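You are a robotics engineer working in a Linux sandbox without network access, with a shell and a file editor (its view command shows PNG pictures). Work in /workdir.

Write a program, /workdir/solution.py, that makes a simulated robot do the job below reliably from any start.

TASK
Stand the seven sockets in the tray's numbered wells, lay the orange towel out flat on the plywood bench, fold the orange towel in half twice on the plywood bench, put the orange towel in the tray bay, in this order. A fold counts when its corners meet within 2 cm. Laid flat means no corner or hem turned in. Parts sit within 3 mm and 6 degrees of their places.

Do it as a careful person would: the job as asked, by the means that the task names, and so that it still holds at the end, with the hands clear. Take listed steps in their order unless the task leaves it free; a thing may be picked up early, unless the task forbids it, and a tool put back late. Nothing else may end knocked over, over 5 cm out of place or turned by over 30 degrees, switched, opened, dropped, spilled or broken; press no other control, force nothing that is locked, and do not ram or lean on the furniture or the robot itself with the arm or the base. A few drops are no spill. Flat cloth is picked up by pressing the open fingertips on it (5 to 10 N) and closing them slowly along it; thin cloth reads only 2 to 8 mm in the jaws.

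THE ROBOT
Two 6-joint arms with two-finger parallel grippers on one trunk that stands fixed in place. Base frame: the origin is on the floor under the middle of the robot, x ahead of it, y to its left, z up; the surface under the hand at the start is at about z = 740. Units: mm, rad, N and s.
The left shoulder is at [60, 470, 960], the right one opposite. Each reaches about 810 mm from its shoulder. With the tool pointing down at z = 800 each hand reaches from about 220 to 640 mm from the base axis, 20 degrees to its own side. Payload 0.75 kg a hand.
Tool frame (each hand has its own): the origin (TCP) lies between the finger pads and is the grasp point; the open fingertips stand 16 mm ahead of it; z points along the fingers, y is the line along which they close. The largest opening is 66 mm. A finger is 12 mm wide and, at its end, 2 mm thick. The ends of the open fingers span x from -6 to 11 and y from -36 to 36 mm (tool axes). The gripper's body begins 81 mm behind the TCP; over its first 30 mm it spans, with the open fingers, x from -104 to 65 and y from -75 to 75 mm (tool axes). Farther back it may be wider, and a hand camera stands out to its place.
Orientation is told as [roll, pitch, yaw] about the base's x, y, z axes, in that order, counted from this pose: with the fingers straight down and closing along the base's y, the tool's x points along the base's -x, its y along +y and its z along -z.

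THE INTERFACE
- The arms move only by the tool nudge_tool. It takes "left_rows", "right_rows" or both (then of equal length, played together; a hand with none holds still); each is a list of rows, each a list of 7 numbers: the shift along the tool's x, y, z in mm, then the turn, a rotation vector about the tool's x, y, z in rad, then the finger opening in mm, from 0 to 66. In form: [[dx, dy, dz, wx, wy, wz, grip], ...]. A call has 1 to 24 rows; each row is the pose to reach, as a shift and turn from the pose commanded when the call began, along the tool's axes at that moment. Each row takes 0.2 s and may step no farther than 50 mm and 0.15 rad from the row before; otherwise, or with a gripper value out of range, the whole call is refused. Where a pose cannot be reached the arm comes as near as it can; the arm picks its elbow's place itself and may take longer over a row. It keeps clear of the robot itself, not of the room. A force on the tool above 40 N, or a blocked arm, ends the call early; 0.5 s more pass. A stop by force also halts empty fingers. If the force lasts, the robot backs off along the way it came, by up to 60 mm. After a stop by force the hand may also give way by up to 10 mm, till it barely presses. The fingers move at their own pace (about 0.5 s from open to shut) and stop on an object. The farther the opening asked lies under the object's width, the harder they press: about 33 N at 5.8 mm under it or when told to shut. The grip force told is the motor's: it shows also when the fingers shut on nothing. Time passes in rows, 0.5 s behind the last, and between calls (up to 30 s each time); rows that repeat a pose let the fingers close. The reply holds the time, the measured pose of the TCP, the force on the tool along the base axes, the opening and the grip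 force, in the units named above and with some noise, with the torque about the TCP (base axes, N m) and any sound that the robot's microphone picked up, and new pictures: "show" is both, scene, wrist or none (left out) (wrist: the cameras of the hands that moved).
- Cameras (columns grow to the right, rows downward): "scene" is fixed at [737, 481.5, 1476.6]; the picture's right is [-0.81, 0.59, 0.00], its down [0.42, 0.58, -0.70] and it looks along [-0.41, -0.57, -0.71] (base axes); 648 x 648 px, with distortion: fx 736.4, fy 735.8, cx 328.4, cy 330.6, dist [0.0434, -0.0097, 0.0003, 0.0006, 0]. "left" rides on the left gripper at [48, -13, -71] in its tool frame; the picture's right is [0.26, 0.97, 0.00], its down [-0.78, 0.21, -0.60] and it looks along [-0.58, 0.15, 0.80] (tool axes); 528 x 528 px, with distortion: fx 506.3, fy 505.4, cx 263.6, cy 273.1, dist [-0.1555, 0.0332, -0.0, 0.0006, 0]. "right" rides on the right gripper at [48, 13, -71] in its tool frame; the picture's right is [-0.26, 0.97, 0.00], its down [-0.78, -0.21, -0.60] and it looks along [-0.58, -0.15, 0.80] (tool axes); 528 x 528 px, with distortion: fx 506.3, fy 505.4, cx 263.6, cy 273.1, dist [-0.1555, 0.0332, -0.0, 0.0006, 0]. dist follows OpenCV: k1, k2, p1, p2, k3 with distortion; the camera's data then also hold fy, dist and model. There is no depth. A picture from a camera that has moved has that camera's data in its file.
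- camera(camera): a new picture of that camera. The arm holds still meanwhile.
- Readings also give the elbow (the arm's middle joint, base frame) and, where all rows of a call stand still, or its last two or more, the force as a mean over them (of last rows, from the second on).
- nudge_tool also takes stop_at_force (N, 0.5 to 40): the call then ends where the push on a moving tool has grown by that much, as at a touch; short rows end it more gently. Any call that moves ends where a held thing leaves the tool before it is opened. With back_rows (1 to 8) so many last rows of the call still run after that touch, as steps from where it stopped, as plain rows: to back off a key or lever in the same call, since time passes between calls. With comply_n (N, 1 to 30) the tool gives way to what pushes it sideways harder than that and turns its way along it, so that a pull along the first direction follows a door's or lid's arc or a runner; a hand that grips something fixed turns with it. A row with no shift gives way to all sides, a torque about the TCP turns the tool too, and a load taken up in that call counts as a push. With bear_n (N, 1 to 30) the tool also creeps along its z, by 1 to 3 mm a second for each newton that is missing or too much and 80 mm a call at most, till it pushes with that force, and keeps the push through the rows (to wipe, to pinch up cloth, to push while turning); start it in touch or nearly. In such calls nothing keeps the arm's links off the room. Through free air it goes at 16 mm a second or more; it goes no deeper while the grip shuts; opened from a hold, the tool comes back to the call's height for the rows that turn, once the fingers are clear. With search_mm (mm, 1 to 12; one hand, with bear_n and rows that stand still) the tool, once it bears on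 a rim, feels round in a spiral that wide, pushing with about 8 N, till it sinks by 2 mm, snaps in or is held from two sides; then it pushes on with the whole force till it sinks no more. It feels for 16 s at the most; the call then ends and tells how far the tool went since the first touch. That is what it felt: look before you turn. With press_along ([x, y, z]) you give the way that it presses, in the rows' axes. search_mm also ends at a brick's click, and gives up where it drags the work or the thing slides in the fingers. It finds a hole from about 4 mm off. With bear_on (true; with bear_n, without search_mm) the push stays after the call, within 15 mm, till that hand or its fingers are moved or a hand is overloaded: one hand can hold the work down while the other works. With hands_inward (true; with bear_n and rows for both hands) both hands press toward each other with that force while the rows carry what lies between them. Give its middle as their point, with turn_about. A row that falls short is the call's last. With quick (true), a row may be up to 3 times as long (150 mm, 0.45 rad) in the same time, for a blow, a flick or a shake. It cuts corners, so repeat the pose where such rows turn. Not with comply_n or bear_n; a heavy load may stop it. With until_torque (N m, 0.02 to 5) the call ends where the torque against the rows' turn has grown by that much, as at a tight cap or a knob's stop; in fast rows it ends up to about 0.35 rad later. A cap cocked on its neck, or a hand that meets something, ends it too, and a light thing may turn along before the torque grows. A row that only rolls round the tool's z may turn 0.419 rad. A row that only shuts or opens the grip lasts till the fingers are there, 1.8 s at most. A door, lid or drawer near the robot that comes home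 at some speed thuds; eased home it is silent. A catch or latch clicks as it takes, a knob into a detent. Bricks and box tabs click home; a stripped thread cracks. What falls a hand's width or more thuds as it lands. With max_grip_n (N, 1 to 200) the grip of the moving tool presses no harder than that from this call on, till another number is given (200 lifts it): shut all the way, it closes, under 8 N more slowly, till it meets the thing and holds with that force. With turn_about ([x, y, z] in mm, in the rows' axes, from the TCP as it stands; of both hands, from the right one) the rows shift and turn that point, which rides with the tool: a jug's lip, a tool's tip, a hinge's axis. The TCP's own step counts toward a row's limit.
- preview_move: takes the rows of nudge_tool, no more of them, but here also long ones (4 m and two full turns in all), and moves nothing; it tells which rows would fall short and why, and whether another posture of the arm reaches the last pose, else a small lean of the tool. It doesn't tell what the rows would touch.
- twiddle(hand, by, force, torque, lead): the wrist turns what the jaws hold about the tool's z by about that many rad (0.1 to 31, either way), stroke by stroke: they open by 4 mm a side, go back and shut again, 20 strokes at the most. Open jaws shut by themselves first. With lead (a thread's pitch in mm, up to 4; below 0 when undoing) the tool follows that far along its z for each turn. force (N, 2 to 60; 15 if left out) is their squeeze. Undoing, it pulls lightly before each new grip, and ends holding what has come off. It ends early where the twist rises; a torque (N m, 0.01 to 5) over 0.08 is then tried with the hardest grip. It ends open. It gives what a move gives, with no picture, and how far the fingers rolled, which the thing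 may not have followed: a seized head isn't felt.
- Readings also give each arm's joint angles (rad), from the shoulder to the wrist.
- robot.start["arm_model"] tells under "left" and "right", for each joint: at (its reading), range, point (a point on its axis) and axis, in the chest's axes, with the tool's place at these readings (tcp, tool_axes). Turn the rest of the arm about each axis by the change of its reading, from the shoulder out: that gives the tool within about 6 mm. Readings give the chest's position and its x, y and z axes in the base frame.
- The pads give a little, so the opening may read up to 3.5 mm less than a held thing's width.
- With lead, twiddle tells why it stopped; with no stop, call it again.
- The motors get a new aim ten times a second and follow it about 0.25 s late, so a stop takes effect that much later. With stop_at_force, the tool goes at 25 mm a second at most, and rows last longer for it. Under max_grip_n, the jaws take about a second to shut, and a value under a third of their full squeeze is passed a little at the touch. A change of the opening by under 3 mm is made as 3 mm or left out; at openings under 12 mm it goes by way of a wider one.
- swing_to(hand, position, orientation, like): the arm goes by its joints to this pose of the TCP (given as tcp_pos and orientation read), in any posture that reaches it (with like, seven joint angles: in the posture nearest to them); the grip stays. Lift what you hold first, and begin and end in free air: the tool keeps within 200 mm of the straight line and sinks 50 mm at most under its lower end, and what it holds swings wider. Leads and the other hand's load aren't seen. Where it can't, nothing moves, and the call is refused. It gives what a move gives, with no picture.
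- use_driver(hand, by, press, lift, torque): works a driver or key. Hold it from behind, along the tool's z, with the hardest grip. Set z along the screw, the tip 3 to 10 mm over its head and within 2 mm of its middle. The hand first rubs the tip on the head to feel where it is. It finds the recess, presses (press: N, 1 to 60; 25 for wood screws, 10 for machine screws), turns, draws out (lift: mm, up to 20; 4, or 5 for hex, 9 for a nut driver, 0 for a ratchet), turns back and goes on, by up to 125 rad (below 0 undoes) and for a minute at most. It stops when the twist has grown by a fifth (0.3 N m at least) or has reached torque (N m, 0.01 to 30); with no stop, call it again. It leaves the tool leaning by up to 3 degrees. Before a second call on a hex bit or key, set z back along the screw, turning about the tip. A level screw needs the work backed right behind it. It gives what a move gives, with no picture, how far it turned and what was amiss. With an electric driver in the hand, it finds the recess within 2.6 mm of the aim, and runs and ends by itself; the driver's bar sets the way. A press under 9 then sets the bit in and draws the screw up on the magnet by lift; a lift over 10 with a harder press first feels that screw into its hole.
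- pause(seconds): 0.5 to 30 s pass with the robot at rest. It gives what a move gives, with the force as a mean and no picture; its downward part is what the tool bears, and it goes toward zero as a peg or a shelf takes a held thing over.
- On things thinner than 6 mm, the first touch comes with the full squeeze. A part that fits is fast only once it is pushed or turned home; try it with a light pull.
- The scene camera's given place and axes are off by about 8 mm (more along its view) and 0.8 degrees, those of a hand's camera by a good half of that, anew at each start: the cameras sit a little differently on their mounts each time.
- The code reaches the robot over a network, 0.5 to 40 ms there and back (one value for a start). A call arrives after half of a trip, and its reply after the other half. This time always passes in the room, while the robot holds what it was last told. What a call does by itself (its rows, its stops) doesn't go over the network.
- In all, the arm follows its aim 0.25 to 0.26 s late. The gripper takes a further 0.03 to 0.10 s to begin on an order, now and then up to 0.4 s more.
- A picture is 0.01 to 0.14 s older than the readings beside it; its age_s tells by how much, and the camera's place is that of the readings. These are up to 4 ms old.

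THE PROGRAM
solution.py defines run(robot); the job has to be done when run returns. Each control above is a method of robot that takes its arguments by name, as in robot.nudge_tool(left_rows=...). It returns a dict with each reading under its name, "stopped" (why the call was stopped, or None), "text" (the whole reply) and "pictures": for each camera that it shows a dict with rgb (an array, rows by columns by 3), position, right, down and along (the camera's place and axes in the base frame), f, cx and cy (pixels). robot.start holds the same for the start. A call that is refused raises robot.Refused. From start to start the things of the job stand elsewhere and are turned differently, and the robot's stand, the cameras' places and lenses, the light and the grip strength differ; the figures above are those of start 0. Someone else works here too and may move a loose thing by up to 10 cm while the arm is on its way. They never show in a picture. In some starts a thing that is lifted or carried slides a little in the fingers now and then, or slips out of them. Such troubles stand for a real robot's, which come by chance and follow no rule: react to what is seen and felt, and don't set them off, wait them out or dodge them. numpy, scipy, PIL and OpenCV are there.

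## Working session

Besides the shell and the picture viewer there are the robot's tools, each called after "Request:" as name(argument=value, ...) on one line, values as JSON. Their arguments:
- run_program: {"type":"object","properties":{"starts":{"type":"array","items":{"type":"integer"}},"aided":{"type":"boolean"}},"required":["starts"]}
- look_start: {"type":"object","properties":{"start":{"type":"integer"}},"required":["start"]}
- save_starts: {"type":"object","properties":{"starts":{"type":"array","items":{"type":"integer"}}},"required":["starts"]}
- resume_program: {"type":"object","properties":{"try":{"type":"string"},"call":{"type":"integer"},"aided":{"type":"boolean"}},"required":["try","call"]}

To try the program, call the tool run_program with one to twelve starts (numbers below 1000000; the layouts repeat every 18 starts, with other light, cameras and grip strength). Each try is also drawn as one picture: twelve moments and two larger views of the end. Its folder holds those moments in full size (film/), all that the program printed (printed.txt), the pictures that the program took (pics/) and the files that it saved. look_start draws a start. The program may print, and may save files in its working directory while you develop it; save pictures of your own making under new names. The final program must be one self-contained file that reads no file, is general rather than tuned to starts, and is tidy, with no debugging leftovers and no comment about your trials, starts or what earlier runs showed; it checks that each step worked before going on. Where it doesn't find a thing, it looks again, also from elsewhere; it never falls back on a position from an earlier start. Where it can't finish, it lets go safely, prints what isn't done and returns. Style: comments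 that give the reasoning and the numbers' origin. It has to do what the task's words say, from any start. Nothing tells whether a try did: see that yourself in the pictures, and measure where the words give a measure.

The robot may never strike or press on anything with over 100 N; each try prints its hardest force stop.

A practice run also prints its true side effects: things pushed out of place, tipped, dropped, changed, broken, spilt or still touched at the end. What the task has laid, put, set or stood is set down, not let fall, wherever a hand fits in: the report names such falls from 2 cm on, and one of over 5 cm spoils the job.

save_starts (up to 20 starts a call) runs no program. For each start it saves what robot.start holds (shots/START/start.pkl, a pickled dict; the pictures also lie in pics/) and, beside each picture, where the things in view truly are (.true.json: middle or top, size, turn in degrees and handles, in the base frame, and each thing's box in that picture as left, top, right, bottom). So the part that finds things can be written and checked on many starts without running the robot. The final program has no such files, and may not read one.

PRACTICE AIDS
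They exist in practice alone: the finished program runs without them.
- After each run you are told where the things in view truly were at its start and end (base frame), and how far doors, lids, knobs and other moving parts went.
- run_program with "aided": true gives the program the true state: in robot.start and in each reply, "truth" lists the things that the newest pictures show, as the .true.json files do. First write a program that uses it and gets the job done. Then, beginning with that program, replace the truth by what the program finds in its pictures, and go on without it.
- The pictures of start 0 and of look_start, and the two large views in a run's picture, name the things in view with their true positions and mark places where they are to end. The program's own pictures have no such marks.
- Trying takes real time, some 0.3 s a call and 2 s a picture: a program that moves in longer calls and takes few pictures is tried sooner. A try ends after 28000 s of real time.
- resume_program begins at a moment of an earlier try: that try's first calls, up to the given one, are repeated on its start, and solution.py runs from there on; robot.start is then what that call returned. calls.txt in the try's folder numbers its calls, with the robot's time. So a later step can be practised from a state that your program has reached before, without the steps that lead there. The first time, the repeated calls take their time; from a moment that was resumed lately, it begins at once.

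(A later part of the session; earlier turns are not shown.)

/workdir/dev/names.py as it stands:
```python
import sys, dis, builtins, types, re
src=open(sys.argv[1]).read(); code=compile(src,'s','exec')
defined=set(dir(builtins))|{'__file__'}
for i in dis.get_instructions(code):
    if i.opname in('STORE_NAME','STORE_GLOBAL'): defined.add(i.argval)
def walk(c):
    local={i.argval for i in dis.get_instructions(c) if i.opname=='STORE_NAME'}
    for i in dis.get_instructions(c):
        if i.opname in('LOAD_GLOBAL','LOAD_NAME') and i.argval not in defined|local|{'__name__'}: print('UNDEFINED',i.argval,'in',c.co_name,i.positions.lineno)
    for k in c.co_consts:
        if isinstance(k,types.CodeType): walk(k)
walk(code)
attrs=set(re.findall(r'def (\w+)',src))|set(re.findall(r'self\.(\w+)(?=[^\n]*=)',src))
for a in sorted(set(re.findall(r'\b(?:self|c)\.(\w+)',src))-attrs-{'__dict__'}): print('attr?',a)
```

```bash
cd /workdir; wc -l src/*.py; cat src/f_towel.py
```

```text
   284 src/a_geometry.py
   250 src/b_arm.py
   204 src/c_tray.py
   140 src/d_cell.py
   530 src/e_sockets.py
   876 src/f_towel.py
    86 src/g_job.py
  2370 total
# ======================================================================================
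# The towel
# ======================================================================================

LONG, SHORT, THICK = 434.0, 290.0, 4.0      # the towel, measured in pictures
DIAGONAL = float(np.hypot(LONG, SHORT))
# Fingertips tend to slide over flat cloth. Set down on either side of a corner, this far from
# its point, they push its hems up instead.
INSET, STRADDLE = 21.0, 64.0
SPAN = 410.0        # between the hands when a long hem is just taut
# Where the left hand lays its corner, from the bench's edge and from the tray's side: this it
# reaches wherever the tray stands, clear of the tray and of the robot's stand.
NEAR, SIDE = 85.0, 44.0
HEM_INSET = 25.0    # from a corner to where a hand takes the hem
LAYER = 6.0         # from one layer of the folded towel to the next
# Openings for taking a hem: a wide one copes with waves, a narrow one leaves a short tail that lands where it should.
WIDE, NARROW = 42.0, 27.0
TAIL = 15.0         # how far beyond the fingertips that tail lands
# Where the first fold lays its upper corners, from the lower ones (left and right, measured like spot).
# The upper layer has the shorter way round the second fold, so it is set off to the left by half of
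# that. Cloth resists shear, so this comes with a slight turn.
SET_OFF = np.array([[5.0, -9.0], [-4.0, -11.0]])
DRIFT = np.array([[-5.0, 0.0], [-3.0, 0.0]])    # how far laying it drags the lower corners along
SPREADS = 16        # spreading mostly takes three to six steps


class Tip:
    """A point of the towel's outline that may be a corner."""

    def __init__(self, point, inward, score):
        self.point, self.inward, self.score = point, inward, score

    @property
    def hold(self):
        return self.point + INSET * self.inward


class Survey:
    """Maps of the bench, in steps of 1 mm, put together from pictures."""

    def __init__(self, grid, blue):
        self.points, self.blue, self.views = grid.points(BENCH + THICK), blue, []
        self.seen, self.pale, self.bare = np.zeros((3, *grid.shape), bool)

    def add(self, view, tray):
        orange, seen = view.resample(self.points, view.orange(tray))
        r, _, b = cv2.split(cv2.blur(view.resample(self.points)[0], (5, 5)).astype(float))
        pale = seen & (orange < 0.3)
        self.seen |= seen
        self.pale |= pale       # a fold may hide bench in one picture, but never the reverse
        self.bare |= pale & (r < 240)
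        self.blue = np.where(pale, 0.75 * b > r + 5, self.blue)
        self.views.append(view)

    def towel(self):
        """The largest orange patch, or None. Overexposed places look alike: they count where cloth is on both sides."""
        cloth = self.seen & ~self.pale
        patches = ndimage.label(ndimage.binary_opening(cloth, iterations=1))[0]
        far = cv2.distanceTransform(np.uint8((patches == 0) | (np.bincount(patches.ravel())[patches] < 500)), cv2.DIST_L2, 5) > 45
        between = cv2.distanceTransform(np.uint8(~far), cv2.DIST_L2, 5) > 45
        labels, count = ndimage.label(ndimage.binary_closing(cloth | (between & self.seen & ~self.bare), iterations=3))
        sizes = np.bincount(labels.ravel())[1:]
        return ndimage.binary_fill_holes(labels == 1 + sizes.argmax()) if count and sizes.max() > 2000 else None


class Shape:
    """The towel's outline on the bench, as points 1 mm apart, counter-clockwise."""

    def __init__(self, grid, mask, views=()):
        self.views = views
        contour = max(cv2.findContours(mask.astype(np.uint8), cv2.RETR_EXTERNAL, cv2.CHAIN_APPROX_NONE)[0], key=len)
        ring = ndimage.gaussian_filter1d(grid.place(contour[:, 0, ::-1]), 1.2, axis=0, mode="wrap")
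        self.area = cv2.contourArea(ring.astype(np.float32), True)
        ring, self.area = ring[::int(np.sign(self.area)) or 1], abs(self.area)
        run = np.r_[0, np.cumsum(np.linalg.norm(np.diff(ring, axis=0), axis=1))]
        steps = np.arange(run[-1])
        self.ring = np.c_[np.interp(steps, run, ring[:, 0]), np.interp(steps, run, ring[:, 1]), np.full(len(steps), BENCH)]
        self.middle = at(grid.place(np.argwhere(mask).mean(0)), BENCH)

    def straight(self, index, way):
        """The outline leaving a point: a point on it, its direction and how far it runs straight."""
        line = None
        for length in (20, 26, 34, 44, 58, 75, 100):
            points = self.ring[(index + way * np.arange(4, length)) % len(self.ring)]
            mean = points.mean(0)
            along = np.linalg.svd(points - mean, full_matrices=False)[2][0]
            if line and np.abs(np.cross(points - mean, along)[:, 2]).max() > 1.3:
                break
            line = mean, along * np.sign(along @ (points[-1] - points[0])), length
        return line

    def tips(self):
        """The outline's points, scored by how like a corner they are.

        Two hems meet sharply, square or (where the corner is creased) narrower, and run on
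        straight; where folds make a point, it is blunt or its sides bend.
        """
        back, ahead = (np.roll(self.ring, k, 0) - self.ring for k in (16, -16))
        bend = np.arctan2(np.cross(ahead, back)[:, 2], (ahead * back).sum(1)) % (2 * np.pi)
        found = []
        for index in np.flatnonzero((bend == ndimage.minimum_filter1d(bend, 25, mode="wrap")) & (bend < 2.3)):
            (p, a, run_a), (q, b, run_b) = self.straight(index, 1), self.straight(index, -1)
            angle = np.arccos(np.clip(a @ b, -1, 1))
            meet = p + a * np.cross(q - p, b)[2] / (np.cross(a, b)[2] + 1e-9)
            blunt = norm(meet - self.ring[index]) * np.tan(angle / 2)
            square = np.exp(-((angle - np.pi / 2) / (0.22 if angle > np.pi / 2 else 0.75)) ** 2)
            score = square * np.sqrt(min(run_a, 60) * min(run_b, 60)) / 60 / (1 + (blunt / 4) ** 2)
            found.append(Tip(self.ring[index], unit(a + b), max(score, 0.02)))
            found[-1].features = (angle, blunt, run_a, run_b)  #DBG
        return sorted(found, key=lambda tip: -tip.score)

    def box(self):
        """Corners of the smallest rectangle round it: near left, near right, far right, far left."""
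        corners = cv2.boxPoints(cv2.minAreaRect(self.ring[:, :2].astype(np.float32)))
        corners = np.c_[corners, np.full(4, BENCH)]
        return corners[np.argsort([(bearing(c - corners.mean(0)) - np.pi / 2) % (2 * np.pi) for c in corners])]

    def corners(self):
        """The outline's points that reach farthest into the corners of its box."""
        box = self.box()
        outward = [unit(unit(c - box[k - 1]) + unit(c - box[(k + 1) % 4])) for k, c in enumerate(box)]
        return [Tip(self.ring[(self.ring @ out).argmax()], -out, 1.0) for out in outward]

    def fits(self, length, width, short, over, bent=22, filled=0.88):
        """True if this is a rectangle with straight sides, none too short or too long by so much.

        short and over may be pairs, for the long and the short sides.
        """
        corners = np.array([tip.point for tip in self.corners()])
        sides = np.linalg.norm(corners - np.roll(corners, -1, 0), axis=1)
        sides = np.roll(sides, int(sides[0] < sides[1])).reshape(2, 2) - [length, width]
        rim = np.linspace(corners, np.roll(corners, -1, 0), 16).reshape(-1, 1, 3)
        bow = np.linalg.norm(rim - self.ring, axis=2).min(1).max()
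        dbg("fits", length, width, sides.ravel(), bow, self.area / length / width) if abs(self.area / length / width - 1) < 0.2 else None  #DBG
        return (sides + short).min() > 0 and (sides - over).max() < 0 and bow < bent and self.area > filled * length * width

    def is_flat(self):
        """A corner turned in shortens a short hem by 20 mm or more; a long one may just be wavy."""
        return self.fits(LONG, SHORT, (30, 16), 12, filled=0.96)

    def flap_over(self, a, b):
        """The point of a flap that lies across the hem from a to b, or None.

        Where cloth stands out beyond a hem, the hem shows as a dark line if it is uppermost.
        """
        along, across = unit(b - a), np.cross(UP, unit(b - a))
        beyond, line = (self.ring - a) @ across, np.linspace(a, b, 60)
        ring = self.ring[:, :2].astype(np.float32)
        inside = line[[cv2.pointPolygonTest(ring, (float(x), float(y)), True) > 10 for x, y, _ in line]]
        if beyond.max() < 40 or (self.middle - a) @ across > 0 or len(inside) < 8:
            return None
        part, offsets = np.linspace(0, 1, 40)[:, None], np.arange(-14, 15, 1.5)
        stretch = inside[-1] - part * along * min(norm(inside[-1] - inside[0]), 120) + 10 * UP
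        lines = np.array([stretch + (p + part * (q - p)) * across for p in offsets for q in offsets])
        seam = max(view.agreement(lines, lines + along, 1.2).max() for view in self.views)
        dbg("seam", float(seam))  #DBG
        return None if seam > 0.62 else self.ring[beyond.argmax()]      # a free hem scores about 0.8, none 0.2


def corner_scores(steps_a, steps_b, arm_length):
    """For each point of a map, how well two hems that leave it along the map's axes lie on edges.

    steps_a and steps_b tell where the picture steps up along the first and the second axis. A hem
    may run askew by 0.4 rad, and the worse of the two counts.
    """
    run, arms = np.arange(6, arm_length), []
    for axis, steps in enumerate((steps_a, steps_b)):
        sums = []
        for slope in np.arange(-0.4, 0.41, 0.05):
            line = np.zeros((2 * arm_length + 1,) * 2, np.float32)
            line[arm_length + np.rint(slope * run).astype(int), arm_length + run] = 1 / len(run)
            sums.append(cv2.filter2D(np.float32(steps), -1, line.T.copy() if axis else line, borderType=cv2.BORDER_CONSTANT) - 0.3 * slope ** 2)
        arms.append(np.max(sums, 0))
    return np.minimum(*arms)


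def stacked_corners(view, tray, near, a, b):
    """The top layer's corner (None if unclear), and the one made by the outermost hems of all layers.

    a and b point along the hems into the cloth. An upper hem shows as a sharp step from its bright
    face down into the shade that it casts, and the top corner is the innermost that has two of them.
    """
    way = np.arange(-30, 110, 0.5)
    points = near + way[:, None, None] * a + way[:, None] * b
    light, seen = view.resample(points, np.log(view.rgb[..., :2] + np.float32(15)).mean(2))
    cloth = np.clip(view.resample(points, view.orange(tray))[0] / 0.6, 0, 1)
    rims, hems = [], []
    for axis in (0, 1):
        def slope(values, blur):
            return ndimage.gaussian_filter(values, np.roll((blur, 4), axis), order=np.roll((1, 0), axis))
        sharp = slope(light, 2) - slope(light, 7)
        rims.append(0.8 * np.tanh(9 * slope(cloth, 2)) * seen)
        hems.append(np.maximum(sharp / (np.abs(sharp) + 0.01) * cloth * seen, rims[-1]))
    outer, scores = corner_scores(*rims, 110), corner_scores(*hems, 70)
    tops = peaks(scores, 4, max(0.45, 0.8 * min(scores.max(), 0.8)))
    dbg("   stack", [(round(float(scores[k]), 2), *(points[k] - near)[:2].round().astype(int).tolist()) for k in peaks(scores, 4, 0.4)[:5]], float(outer.max()))  #DBG
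    outer = points[np.unravel_index(outer[:110, :110].argmax(), (110, 110))]     # within 25 mm of the outline's corner
    return points[max(tops, key=sum)] if tops else None, outer


class TowelWork(Cell):
    """Spreads the towel, folds it and lays it in the bay."""

    def __init__(self, robot):
        super().__init__(robot)
        self.let_go_at = []     # where the hands last let go of the towel, and how sure that it was a corner
        self.steps = []         # what was done to spread it since it last hung from one point
        self.hems = np.zeros(2)     # how far from the bench's edge the lower layer's corners were last seen
        self.shirt = None       # a map of the blue shirt that lies beside the free bench
        self.random = np.random.default_rng(0)

    def spot(self, x, y, z=0.0):
        """A point of the free bench right of the tray: x from the bench's edge, y from the tray's side."""
        return self.tray.place(-250 + x, -TRAY_HALF[1] - y, z)

    def measure(self, point):
        """The inverse of spot."""
        x, y, z = self.tray.local(point)
        return np.array([x + 250, -TRAY_HALF[1] - y, z])

    def in_wells(self):
        return [Socket(size, self.tray.well(size) - WELL_DEPTH * UP) for size in SIZES]

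    # ---- finding ----

    def scan(self, near):
        """Look down on the towel, first near this point, until its whole outline has been seen."""
        grid = Grid(self.spot(-90, 700), self.spot(560, -330), 1.0)
        survey = Survey(grid, self.shirt[1] if self.shirt else np.zeros(grid.shape, bool))
        searches = [self.spot(x, y) for x, y in ((170, 230), (330, 120), (330, 400), (100, 480), (200, -150))]
        target, mask, tried = near, None, []
        for _ in range(8):
            arm = self.look_down(target, 450) or self.look_down(target, 330)
            tried.append(target)
            if arm:
                survey.add(self.look(arm), self.tray)
            mask = survey.towel()
            if mask is None:
                if not searches:
                    break
                target = searches.pop(0)
                continue
            unseen = survey.points[ndimage.binary_dilation(mask, iterations=3) & ~mask & ~survey.seen]
            if len(unseen) < 12:
                break
            # Aim a little beyond the unseen stretch that lies farthest from all aims so far.
            edge = unseen[np.min([np.linalg.norm(unseen - aim, axis=1) for aim in tried], 0).argmax()]
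            target = unseen[np.linalg.norm(unseen - edge, axis=1) < 250].mean(0)
        if mask is None:
            raise Stuck("the towel is not to be seen")
        self.shirt = grid, ndimage.binary_opening(survey.blue, iterations=3)
        shape = Shape(grid, mask, survey.views)
        dbg_scan(self, grid, mask, shape)  #DBG
        return shape

    # ---- handling ----

    def free_for(self, pose, opening):
        """True if a hand in this pose touches nothing but the towel: the shirt would come along."""
        grid, blue = self.shirt
        near = pose[0] + np.array([(x, y, TIP) for x in (-18, 0, 18) for y in np.linspace(-1, 1, 7) * (opening / 2 + 14)]) @ pose[1].T
        return not grid.read(blue, near).any() and self.clearance((pose[0] + 3 * UP, pose[1]), opening, self.in_wells()) > 3

    def pinch_pose(self, arm, point, along, goal=None, turned=0.0, opening=STRADDLE):
        """The best pose for a pinch whose ridge runs about along this direction, or None.

        The wrist must be left room to turn the cloth by an angle on its way to goal.
        """
        best, out = (np.inf, None), arm.outward(point)
< truncated lines 279-640 >
..., 1))
        shows = (upper - lower) * [[1, 1], [1, -1]] > 2.5
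        self.hems = lower[:, 0] = np.where(shows[:, 0], lower[:, 0], np.maximum(self.hems, lower[:, 0]))
        for k, sign in ((0, 1), (1, -1)):
            if not shows[k, 1]:
                lower[k, 1] = sign * max(sign * lower[k, 1], sign * lower[1 - k, 1] - LONG + 1)
        return lower, upper

    def laying_axes(self, arm, point, way, roll=0.12):
        """How to hold an end that is to fall along way: with the finger on that side raised by roll, or as near to that as may be."""
        rolls = sorted(np.arange(-0.6, 0.13, 0.06), key=lambda other: abs(other - roll))
        poses = (self.rolled_pose(arm, point, way, other, 8.0, yaw=lean_and_yaw(arm.goal[1])[1]) for other in rolls)
        return next((pose[1] for pose in poses if pose), arm.goal[1])

    def steer(self, tips, axes=None):
        """Bring fingertips to points, allowing for the lag that their last move left.

        The hands lean out from the given (or present) axes as far as reach demands. What two hands lag towards
        each other is the pull of the hem, and is left alone.
        """
        lags, axes = {arm: arm.goal[0] - arm.pose[0] for arm in tips}, axes or {arm: arm.pose[1] for arm in tips}
        sideways, paths = np.mean([lag[1] for lag in lags.values()]), {}
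        for arm, lag in lags.items():
            tip, outwards = tips[arm] + [lag[0], sideways, lag[2]], np.cross(heading(arm.outward(tips[arm])), UP)
            leant = [turn(lean * outwards) @ arm.goal[1] @ arm.pose[1].T @ axes[arm] for lean in np.arange(0, 0.6, 0.02)]
            turned = next((a for a in leant if arm.reaches(tip - TIP * a[:, 2], a, 8)), leant[0])
            paths[arm] = arm.glide(arm.goal, (tip - TIP * turned[:, 2], turned), 16)
        return self.play({arm: path + path[-1:] for arm, path in paths.items()})

    def let_fall(self, arms, way, opening):
        """Open the fingers; the one behind stays where it is, and the held end falls along way."""
        grips = np.r_[np.linspace(16, opening, 6), [opening] * 3]
        paths = {arm: [(arm.goal[0] + (grip - arm.gap) / 2 * way, arm.goal[1]) for grip in grips] for arm in arms}
        self.play(paths, {arm: grips for arm in arms})
        self.lift_off(*arms)

    def lay_hem(self, goals, stages, opening):
        """Draw the held hem towards the robot until the fingertips are at goals (measured like spot), and let it fall.

        stages tell how far before its goal and how high a hand passes. It never sinks faster than it
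        draws back, or slack would gather and push the hem out when it is let go. The left hand, at full
        stretch, may sag by 10 mm, and keeps a little higher. True if the hem was not lost.
        """
        ahead = heading(self.tray.yaw)
        axes = {arm: self.laying_axes(arm, self.spot(*goal, 12), -ahead) for arm, goal in goals.items()}
        for before, height in stages:
            if self.steer({arm: self.spot(x + before, y, height + 5 * (arm is self.left)) for arm, (x, y) in goals.items()}, axes):
                return self.give_up_hold()
        rec(self, 'hem over', goals={arm.name: goal for arm, goal in goals.items()})  #DBG
        self.let_fall(self.arms, -ahead, opening + 8)
        rec(self, 'hem laid')  #DBG
        return True

    def fold_across(self, ends):
        """Fold a towel that is held by a long hem across, but stop short, so that both hems show. True if done.

        The left hand does not reach the far hem of the flat towel. So the towel is hung from its near
        hem and laid down forwards, and the held half is drawn back over the other.
        """
        side, ahead = SIDE + 8, heading(self.tray.yaw)
        hold = self.hang_over_edge(ends, side)
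        if hold is None:
            return self.give_up_hold()
        # The upper hem must land where the left hand can take it again, the lower one about 40 mm short of that.
        upper = next((x for x in range(86, 70, -4) if self.end_pose(self.left, self.spot(x + 10, side, 9), ahead, NARROW, 3.0)), 70)
        lower, (yaws, span) = max(upper - 43, 35), hold
        # Drawn 135 mm high, the free hem trails the fingertips by 200 mm.
        if self.abreast(yaws, (65, 200, span), (190, 175, span), (lower + 185, 145, span), side=side) or self.steer(
                {arm: self.spot(lower + 200 + 5 * arm.side, self.measure(arm.tip)[1], 135) for arm in self.arms}):
            return self.give_up_hold()
        self.wait(0.5)
        if self.abreast(yaws, (lower + 165, 108, span), (upper + 98, 80, span), side=side):
            return self.give_up_hold()
        rec(self, 'f1 drawn', lower=lower, upper=upper)  #DBG
        self.hems = np.full(2, float(lower))
        return self.lay_hem({arm: (upper + 28, self.measure(arm.tip)[1] - 4) for arm in self.arms}, ((34, 48), (14, 32), (0, 23)), WIDE)

    def take_upper_hem(self, upper):
        """Pinch the upper layer's hem alone, by its ends. True if both hands hold it."""
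        a, b = (self.spot(*corner, LAYER + 3) for corner in upper)
        way = np.cross(UP, unit(b - a))
        for arm, corner in zip(self.arms, (a, b)):
            poses = (self.end_pose(arm, corner + arm.side * inset * unit(b - a), way, NARROW, 3.0) for inset in (HEM_INSET, 18, 12))
            pose = next(filter(None, poses), None)
            if pose is None or not self.pinch_end(arm, pose, way, NARROW, 5.0):
                rec(self, 'al missed', arm=arm.name)  #DBG
                return False
        rec(self, 'al pinched')  #DBG
        return True

    def lay_anew(self, lower, upper):
        """Lift the upper layer off the lower, which it would drag along, and lay its corners on the lower ones."""
        rec(self, 'al start', upper=upper, lower=lower, wanted=lower + DRIFT + SET_OFF)  #DBG
        if not self.take_upper_hem(upper):
            return self.give_up_hold()
        goals, lifted = {}, {}
        for arm, corner, place in zip(self.arms, upper, lower + DRIFT + SET_OFF):
            x, y, _ = self.measure(arm.tip)
            goals[arm], lifted[arm] = (place[0] + TAIL, y + place[1] - corner[1]), self.spot(x + 12, y, 42)
        if self.steer(lifted):
            return self.give_up_hold()
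        self.hems = lower[:, 0] + DRIFT[:, 0]
        return self.lay_hem(goals, P['path'], NARROW)

    def fold_along(self, shape, lower, upper):
        """Lay the right end of the folded strip on its left end.

        It is carried low: hanging high from one point, its sides would curl into a tube.
        """
        arm, (left, right) = self.right, (self.spot(*corner) for corner in (lower + upper) / 2)
        way = unit(left - right)
        across, stagger = np.cross(way, UP), abs(lower[1, 1] - upper[1, 1])
        end = right + 45 * across - stagger / 2 * way
        end = shape.ring[np.linalg.norm(shape.ring - end, axis=1).argmin()]
        opening = max(38.0, stagger + 26)       # the finger that stays must be on both layers
        pose = self.end_pose(arm, end, way, opening, 8.0, 0.31)
        if pose is None or not self.pinch_end(arm, pose, way, opening) or arm.gap < 3.4:     # one layer reads 2.7
            rec(self, 'f2 missed')  #DBG
            return self.give_up_hold()
        rec(self, 'f2 pinched', opening=opening, end=self.measure(end))  #DBG
        hold, yaw = at(arm.tip, BENCH), lean_and_yaw(pose[1])[1]
        goal = left + ((hold - right) @ across - 8) * across - ((hold - right) @ way + 2) * way
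        if self.sweep({arm: [(hold + 25 * way + 55 * UP, yaw), (hold + 55 * way + 70 * UP, yaw), (goal - 90 * way + 70 * UP, yaw)]}):
            return self.give_up_hold()
        # Fingers that point back along the cloth bend it less, and so shift its layers less.
        axes = {arm: self.laying_axes(arm, goal + 22 * UP, way, -0.5)}
        if any(self.steer({arm: goal - k * way + z * UP}, axes) for k, z in ((50, 52), (22, 38), (0, 30))):
            return self.give_up_hold()
        rec(self, 'f2 over', goal=self.measure(goal))  #DBG
        self.let_fall([arm], way, opening + 8)
        rec(self, 'f2 laid')  #DBG

    def stow(self, shape):
        """Carry the folded towel into the bay by its open end, which keeps the layers together.

        Where the left hand does not reach that end, the right one takes it and turns it about.
        Returns the side of the bay on which that end then lies (1: left), or None.
        """
        a, b, c, d = (tip.point for tip in shape.corners())
        way, goals = unit(b + c - a - d), {arm: self.tray.place(BAY_X, 66 * arm.side, TRAY_FLOOR) for arm in self.arms}
        # Best is a hold near the middle of the end, and wide enough to gather a bottom layer that stops short.
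        plans = ((arm, part, opening, self.end_pose(arm, a + part * (d - a), way, opening, 20.0, 0.5))
                 for parts in ((0.42, 0.36), (0.3, 0.24)) for arm in self.arms for part in parts for opening in (62.0, 54.0)
                 if arm.holding_pose(goals[arm], 0, arm.outward(goals[arm]), most=0.5))
        arm, part, opening, pose = next((plan for plan in plans if plan[3]), (None,) * 4)
        if pose is None or not self.pinch_end(arm, pose, way, opening) or arm.gap < 8:      # four layers read 9 or more
            rec(self, 'st missed')  #DBG
            return self.give_up_hold()
        rec(self, 'st pinched', part=part, opening=opening)  #DBG
        goal = goals[arm] + arm.side * (part - 0.5) * (SHORT / 2) * heading(self.tray.yaw)
        hold, yaw, trailing = at(arm.tip, BENCH), lean_and_yaw(pose[1])[1], heading(self.tray.yaw - arm.side * np.pi / 2)
        route = [(hold + 30 * way + 90 * UP, yaw), (hold + 60 * way + 265 * UP, yaw)]
        yaw += bearing(trailing) - bearing(way)
        route += [(goal + 160 * trailing + 255 * UP, yaw)]
        # The fold touches down near the bay's end, and the hand comes down on an arc round it.
        # It leans along the bay, since a lean across it would turn the packet askew.
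        arc = [(goal + k * trailing + z * UP, yaw) for k, z in ((160, 230), (160, 182), (143, 157), (104, 130), (67, 88), (40, 50))]
        if self.sweep({arm: route}) or self.sweep({arm: arc}, 100, bearing(trailing)):
            return self.give_up_hold()
        # Drawn along for a little, held as low as they were picked up, the layers all come taut and lie as they did.
        axes = {arm: self.laying_axes(arm, goal + 22 * UP, -trailing, -0.3)}
        if any(self.steer({arm: goal + k * trailing + z * UP}, axes) for k, z in ((22, 28), (0, 17))):
            return self.give_up_hold()
        rec(self, 'st over')  #DBG
        self.let_fall([arm], -trailing, 50.0)
        rec(self, 'st laid')  #DBG
        return arm.side

    # ---- the steps of the job, each checked ----

    def lay_flat(self):
        """Spread the towel until it lies flat, and lay its upper half roughly on the lower. True if done."""
        self.steps, self.let_go_at = [], []
        for _ in range(SPREADS):
            shape = self.scan(self.spot(170, 230))
            dbg('STATE heap', shape.area / LONG / SHORT, self.steps)  #DBG
            if not (shape.is_flat() and self.hem_poses(shape)):
                self.spread(shape)
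                continue
            self.steps, self.let_go_at = [], []
            rec(self, 'f1 start', outline=fspots(self, [t.point for t in shape.corners()]))  #DBG
            if self.fold_across(self.take_hem(shape)):
                return True
        return False

    def fold_twice(self, limit):
        """Bring the first fold's corners together, and make the second fold.

        Returns the packet's outline and how far apart its corners lie, or None if a fold is spoilt.
        """
        folded, layings = None, 0
        for _ in range(7):
            shape = self.scan(self.spot(120, 240))
            dbg('STATE strip', shape.area / LONG / SHORT)  #DBG
            if folded and shape.fits(LONG / 2, SHORT / 2, 35, 40, 32):
                return shape, self.packet_spread(shape, *folded)
            corners = shape.fits(LONG, SHORT / 2, 30, (30, 60), 40) and self.strip_corners(shape)
            rec(self, 'al seen', seen=corners, outline=fspots(self, [t.point for t in shape.corners()]))  #DBG
            if not corners:
                break
            offsets, folded = corners[1] - corners[0], None
            dbg('OFF', offsets.ravel())  #DBG
            # The upper hem can be taken alone only where it stops short of the lower.
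            if offsets[:, 0].max() > 13 and layings < 3:
                layings += 1
                self.lay_anew(*corners)
            elif np.linalg.norm(offsets, axis=1).max() < limit and shape.fits(LONG, SHORT / 2, 30, (30, limit), 40):
                rec(self, 'f2 start')  #DBG
                self.fold_along(shape, *corners)
                folded = corners
            else:
                break
        return None

    def packet_spread(self, shape, lower, upper):
        """How far apart the twice folded towel's corners lie.

        Those of the bottom layers lie where they did in the strip. The top one shows, and the one
        under it shows by its left hem.
        """
        ahead, leftward = heading(self.tray.yaw), heading(self.tray.yaw + np.pi / 2)
        top, outer = self.look_at_stack(shape.corners()[0].point, ahead, -leftward, 4)
        if top is None:
            return np.inf
        top, outer = self.measure(top)[:2], self.measure(outer)[:2]
        under = top[0] + upper[1, 0] - lower[1, 0], outer[1]
        corners = np.array([lower[0], upper[0], under, top])
        rec(self, 'packet seen', top=top, outer=outer, est=corners, outline=fspots(self, [t.point for t in shape.corners()]))  #DBG
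        return np.linalg.norm(corners[:, None] - corners, axis=2).max()

    def put_away(self, shape):
        """Lay the packet in the bay. Returns how far apart its corners then lie, or None."""
        for _ in range(3):
            side = self.stow(shape)
            shape = self.scan(self.tray.pos if side else self.spot(120, 140))
            dbg('STATE bay', shape.area / LONG / SHORT)  #DBG
            if not shape.fits(LONG / 2, SHORT / 2, 45, 40, 32):
                break
            if side:
                ahead, leftward = side * heading(self.tray.yaw), side * heading(self.tray.yaw + np.pi / 2)
                top, outer = self.look_at_stack(shape.corners()[1 - side].point, ahead, -leftward, 4)
                rec(self, 'bay seen', top=None if top is None else self.measure(top), outer=self.measure(outer), outline=fspots(self, [t.point for t in shape.corners()]))  #DBG
                # The packet's top, 30 mm over the bench, is mapped a little too large.
                inside = (np.abs(self.tray.local(shape.ring) - [BAY_X, 0, 0])[:, :2] < BAY_HALF + 12).all()
                return np.hypot(norm(top - outer), 8) if inside and top is not None else None     # the bottom corner hides some 8 mm inside
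        return None
```

```bash
cd /workdir; cat src/g_job.py; cat dev/t19.py; cat dev/mk.sh; cat dev/harness.py
```

```text
# ======================================================================================
# The job
# ======================================================================================

STEPS = ("stand the sockets in their wells", "lay the towel out flat", "fold the towel twice", "put the towel in the bay")
# How far apart the towel's corners may seem in each attempt at folding it. The task allows 20 mm
# and the pictures are good to about 3; the fewer attempts are left, the less is asked.
LIMITS = (17.5, 17.5, 18.5, 19.5, 21.0, 45.0)


class Job(SocketWork, TowelWork):
    """Does the steps in their order, and keeps a list of those still to do."""

    def __init__(self, robot):
        super().__init__(robot)
        self.undone = STEPS

    def fold_and_stow(self, limit):
        """One attempt at the towel. Returns the most that its corners lay apart, or None if it is not in the bay."""
        self.undone = STEPS[1:]
        if not self.lay_flat():
            return None
        self.undone = STEPS[2:]
        packet, spread = self.fold_twice(limit) or (None, np.inf)
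        dbg('ATTEMPT packet', spread)  #DBG
        if spread > limit:
            return None
        self.undone = STEPS[3:]
        stowed = self.put_away(packet)
        dbg('ATTEMPT bay', stowed)  #DBG
        return stowed and max(spread, stowed)

    def keep_sockets(self):
        """The towel brushes past the tray: see that the sockets still stand, and stand again any that do not."""
        self.review_wells()
        dbg('KEEP', self.unseated())  #DBG
        if self.unseated():
            self.stand_sockets()

    def handle_towel(self):
        """Spread, fold and stow the towel. A fold that is not good enough is shaken out and made anew."""
        for attempt, limit in enumerate(LIMITS):
            if attempt:
                self.upset(self.scan(self.spot(140, 100)))
                with suppress(Stuck):       # the towel may only hide a socket; the last check tells
                    self.keep_sockets()
            try:
                spread = self.fold_and_stow(limit)
            except Stuck as trouble:
                print(f"Beginning the towel again: {trouble}.")
                spread = self.give_up_hold()
            if spread and spread <= limit:
                return spread
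        raise Stuck(f"the towel did not come right in {len(LIMITS)} attempts")

    def work(self):
        self.calibrate()
        self.stand_sockets()
        self.park(*self.arms)
        spread = self.handle_towel()
        self.undone = STEPS[:1]
        self.keep_sockets()
        self.undone = STEPS[2:3]
        if spread > 21:
            raise Stuck(f"the towel is in the bay, but its corners lie about {spread:.0f} mm apart")
        print(f"Done: the sockets stand in their wells, and the towel lies in the bay with its corners within about {spread:.0f} mm.")

    def withdraw(self):
        """Set down whatever a hand still holds, and take the hands clear."""
        for arm in self.arms:
            if arm.grip == 0 and arm.gap > 15:      # a socket: the folded towel reads less
                self.shift(arm, (BENCH + GRASP_HEIGHT - arm.tip[2]) * UP, step=8, stop_at_force=8)
                self.let_go(arm, arm.gap + 14)
        self.give_up_hold()
        self.park(*self.arms)


def run(robot):
    job = Job(robot)
    try:
        job.work()
    except Exception as trouble:    # whatever it is, the hands still have to let go
        print(f"Not done: {'; '.join(job.undone)} ({trouble}).")
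    job.withdraw()
LIMITS = (26,) * 8; CAP = 1350; REC = []; P = {}; IDX = {}; RNG = []
class TimeUp(Exception): pass
def fspots(c, Q): q = c.tray.local(np.array(Q)); return np.c_[q[:, 0] + 250, -TRAY_HALF[1] - q[:, 1], q[:, 2]]
PATHS = dict(low=((60, 52), (32, 32), (12, 23), (0, 20)), steep=((55, 66), (32, 46), (13, 29), (0, 20)))
def pick_params():
    pick = lambda *o: o[RNG[0].integers(len(o))]
    P.update(pname=pick('low', 'steep')); P['path'] = PATHS[P['pname']]
def rec(c, note, **kw):
    if note == 'f1 start': pick_params()
    T = fspots(c, tell(c, note))
    if note == 'f1 drawn':
        z = np.argsort(T[:, 2]); IDX.update(lower=z[:2][np.argsort(T[z[:2], 1])], upper=z[2:][np.argsort(T[z[2:], 1])])
    REC.append(dict(note=note, call=DEV['calls'], t=DEV['t'], T=T, idx=dict(IDX), tips=fspots(c, [a.tip for a in c.arms]), axes=[a.pose[1] for a in c.arms], gaps=[a.gap for a in c.arms], P=dict(P), **kw))
    pickle.dump(REC, open('rec.pkl', 'wb')); return T
class X(Job):
    def spread(self, shape):
        if DEV['t'] > CAP - 60: raise TimeUp
        return super().spread(shape)
    def upset(self, shape):
        if DEV['t'] > CAP - 280: raise TimeUp
        return super().upset(shape)
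def experiment(robot):
    c = X(robot); c.calibrate(); RNG.append(np.random.default_rng(int(abs(robot.start['left_tcp_pos'][0]) * 10 + abs(robot.start['right_tcp_pos'][1]) * 1000))); pick_params()
    try: c.stand_sockets()
    except Stuck as e: dbg('STUCK', e)
    c.park(*c.arms); checkpoint(c, 'sockets'); c.look_scene(); report_sockets(c); errors = 0
    while errors < 2:
        try:
            c.handle_towel(); dbg('DONE'); c.keep_sockets(); c.upset(c.scan(c.tray.pos))
        except TimeUp: break
        except Exception as e:
            dbg('STUCK', traceback.format_exc()); errors += 1; c.give_up_hold()
    c.give_up_hold(); c.park(*c.arms); tell(c, 'END'); report_sockets(c)
#!/bin/bash
cd /workdir; cat src/[a-y]_*.py dev/harness.py dev/tw.py dev/$1.py > solution.py; python3 dev/names.py solution.py; date
# ---- development only ----
import pickle, time, os, traceback, sys
np.set_printoptions(precision=1, suppress=True, linewidth=220)
LOG = open('log.txt', 'w'); PICS = []; DEV = {'calls': 0, 'tag': '', 'truth': {}, 't': 0, 'n': {}}
def dbg(*a):
    print(f"[{DEV['calls']} {DEV['t']:.0f}s]", *[f'{x:.2f}' if isinstance(x, float) else x for x in a], file=LOG, flush=True)
def dbg_move(hands, plans, reply, options):
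    for arm in plans:
        p, R = arm.pose; g, G = arm.goal
        dbg('   mv', arm.name[0], 'tip', arm.tip, 'goal-p', g - p, 'rot', np.degrees(turn_vector(G @ R.T)), 'F', arm.force, 'gap', arm.gap,
            reply['stopped'] or '', [l for l in reply['text'].split('\n') if not l.startswith(('left_', 'right_', 'chest', 't:')) and 'joints allow' not in l] or '')
def dbg_img(name, img):
    DEV['k'] = DEV.get('k', 0) + 1
    cv2.imwrite(f"dbg_{DEV['calls']:03d}_{name}.jpg", img[..., ::-1] if img.ndim == 3 else img)
class Spy:
    def __init__(s, robot): s.r = robot; s.start = robot.start; s.Refused = robot.Refused; s.note(robot.start)
    def note(s, res):
        DEV['t'] = res.get('t', DEV['t'])
        for t in res.get('truth', None) or []: DEV['truth'][t['name']] = t
    def __getattr__(s, name):
        def call(**kw):
            res = getattr(s.r, name)(**kw); DEV['calls'] += 1; s.note(res); return res
        return call
def spy_pictures():
    def wrap_(fn, kind):
        def inner(self, *a):
            v = fn(self, *a); DEV['tag'] = sys._getframe(1).f_code.co_name
            cam = a[0].name if a else 'scene'
            PICS.append(dict(call=DEV['calls'], cam=cam, tag=DEV['tag'], png=cv2.imencode('.png', v.rgb, [cv2.IMWRITE_PNG_COMPRESSION, 1])[1], pos=v.pos, axes=v.axes, focal=v.focal, centre=v.centre, dist=v.dist,
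                             free=np.packbits(v.free), truth=dict(DEV['truth']), poses={m.name: (*m.pose, m.gap) for m in self.arms}, tray=self.tray and (*self.tray.pos[:2], self.tray.yaw)))
            return v
        return inner
    Hands.look = wrap_(Hands.look, 'hand'); Hands.look_scene = wrap_(Hands.look_scene, 'scene')
spy_pictures()
def freeze(o):
    if isinstance(o, (Arm, Tray)): return {'__cls__': type(o).__name__, **o.__dict__}
    return o
def thaw(o):
    if isinstance(o, dict) and '__cls__' in o:
        x = object.__new__(globals()[o['__cls__']]); x.__dict__.update({k: v for k, v in o.items() if k != '__cls__'}); return x
    return o
def checkpoint(cell, name):
    st = {k: freeze(v) for k, v in cell.__dict__.items() if k not in ('robot', 'arms') and isinstance(freeze(v), (dict, tuple, list, set, float, int, np.ndarray, type(None))) and k not in ('loose',)}
    try: pickle.dump((DEV['calls'], st, DEV['truth']), open(f'ck_{name}.pkl', 'wb'))
    except Exception as e: dbg('checkpoint failed', e)
    dbg('CHECKPOINT', name, DEV['calls'])
def restore(robot, cls, base=None, call=0):
    import glob
    best, dist = None, 10
    for f in sorted(glob.glob('/workdir/runs/*/ck_*.pkl'), key=os.path.getmtime):
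        n, st, tr = pickle.load(open(f, 'rb'))
        if 'left_tcp_pos' not in robot.start: continue
        d = max(np.abs(st[h]['read'][0] - robot.start[h + '_tcp_pos']).max() for h in ('left', 'right'))
        if d <= dist + 0.01: best, dist = (f, n, st, tr), d
    dbg('match', dist, robot.start.get('t'), robot.start.get('left_tcp_pos'), robot.start.get('right_tcp_pos'))
    if base: best = (base, call, *pickle.load(open(glob.glob(f'/workdir/runs/{base}*/ck_*.pkl')[0], 'rb'))[1:])
    f, n, st, tr = best
    cell = object.__new__(cls); cell.__dict__.update({k: thaw(v) for k, v in st.items()}); cell.robot = robot; cell.arms = (cell.left, cell.right)
    if base:
        for arm in cell.arms: arm.note(robot.start); arm.command = arm.read; arm.grip = 0.0 if arm.gap < 20 else arm.gap
    cell.let_go_at = []
    DEV['calls'] = n; DEV['truth'] = {**tr, **DEV['truth']}; dbg('restored', f)
    return cell
def true_of(cell, name):
    t = DEV['truth'][name]; return t
def shift_of(cell): return at(cell.tray.pos - DEV['truth']['call-out tray']['centre'], 0)
WORDS = dict(zip(SIZES, 'eleven thirteen fifteen seventeen nineteen twenty-two twenty-four'.split()))
def run(robot):
    t0 = time.time()
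    try: experiment(Spy(robot))
    except Exception: print(traceback.format_exc()[-1200:]); dbg(traceback.format_exc())
    finally:
        pickle.dump(PICS, open('views.pkl', 'wb')); dbg('real time', time.time() - t0)
def mine(cell, p):
    """truth frame -> my frame"""
    T = DEV['truth']['call-out tray']['centre']; return cell.tray.place(p[0] - T[0], p[1] - T[1], p[2] - BENCH)
def sock(size): return DEV['truth'][WORDS[size] + ' millimetre socket']
```

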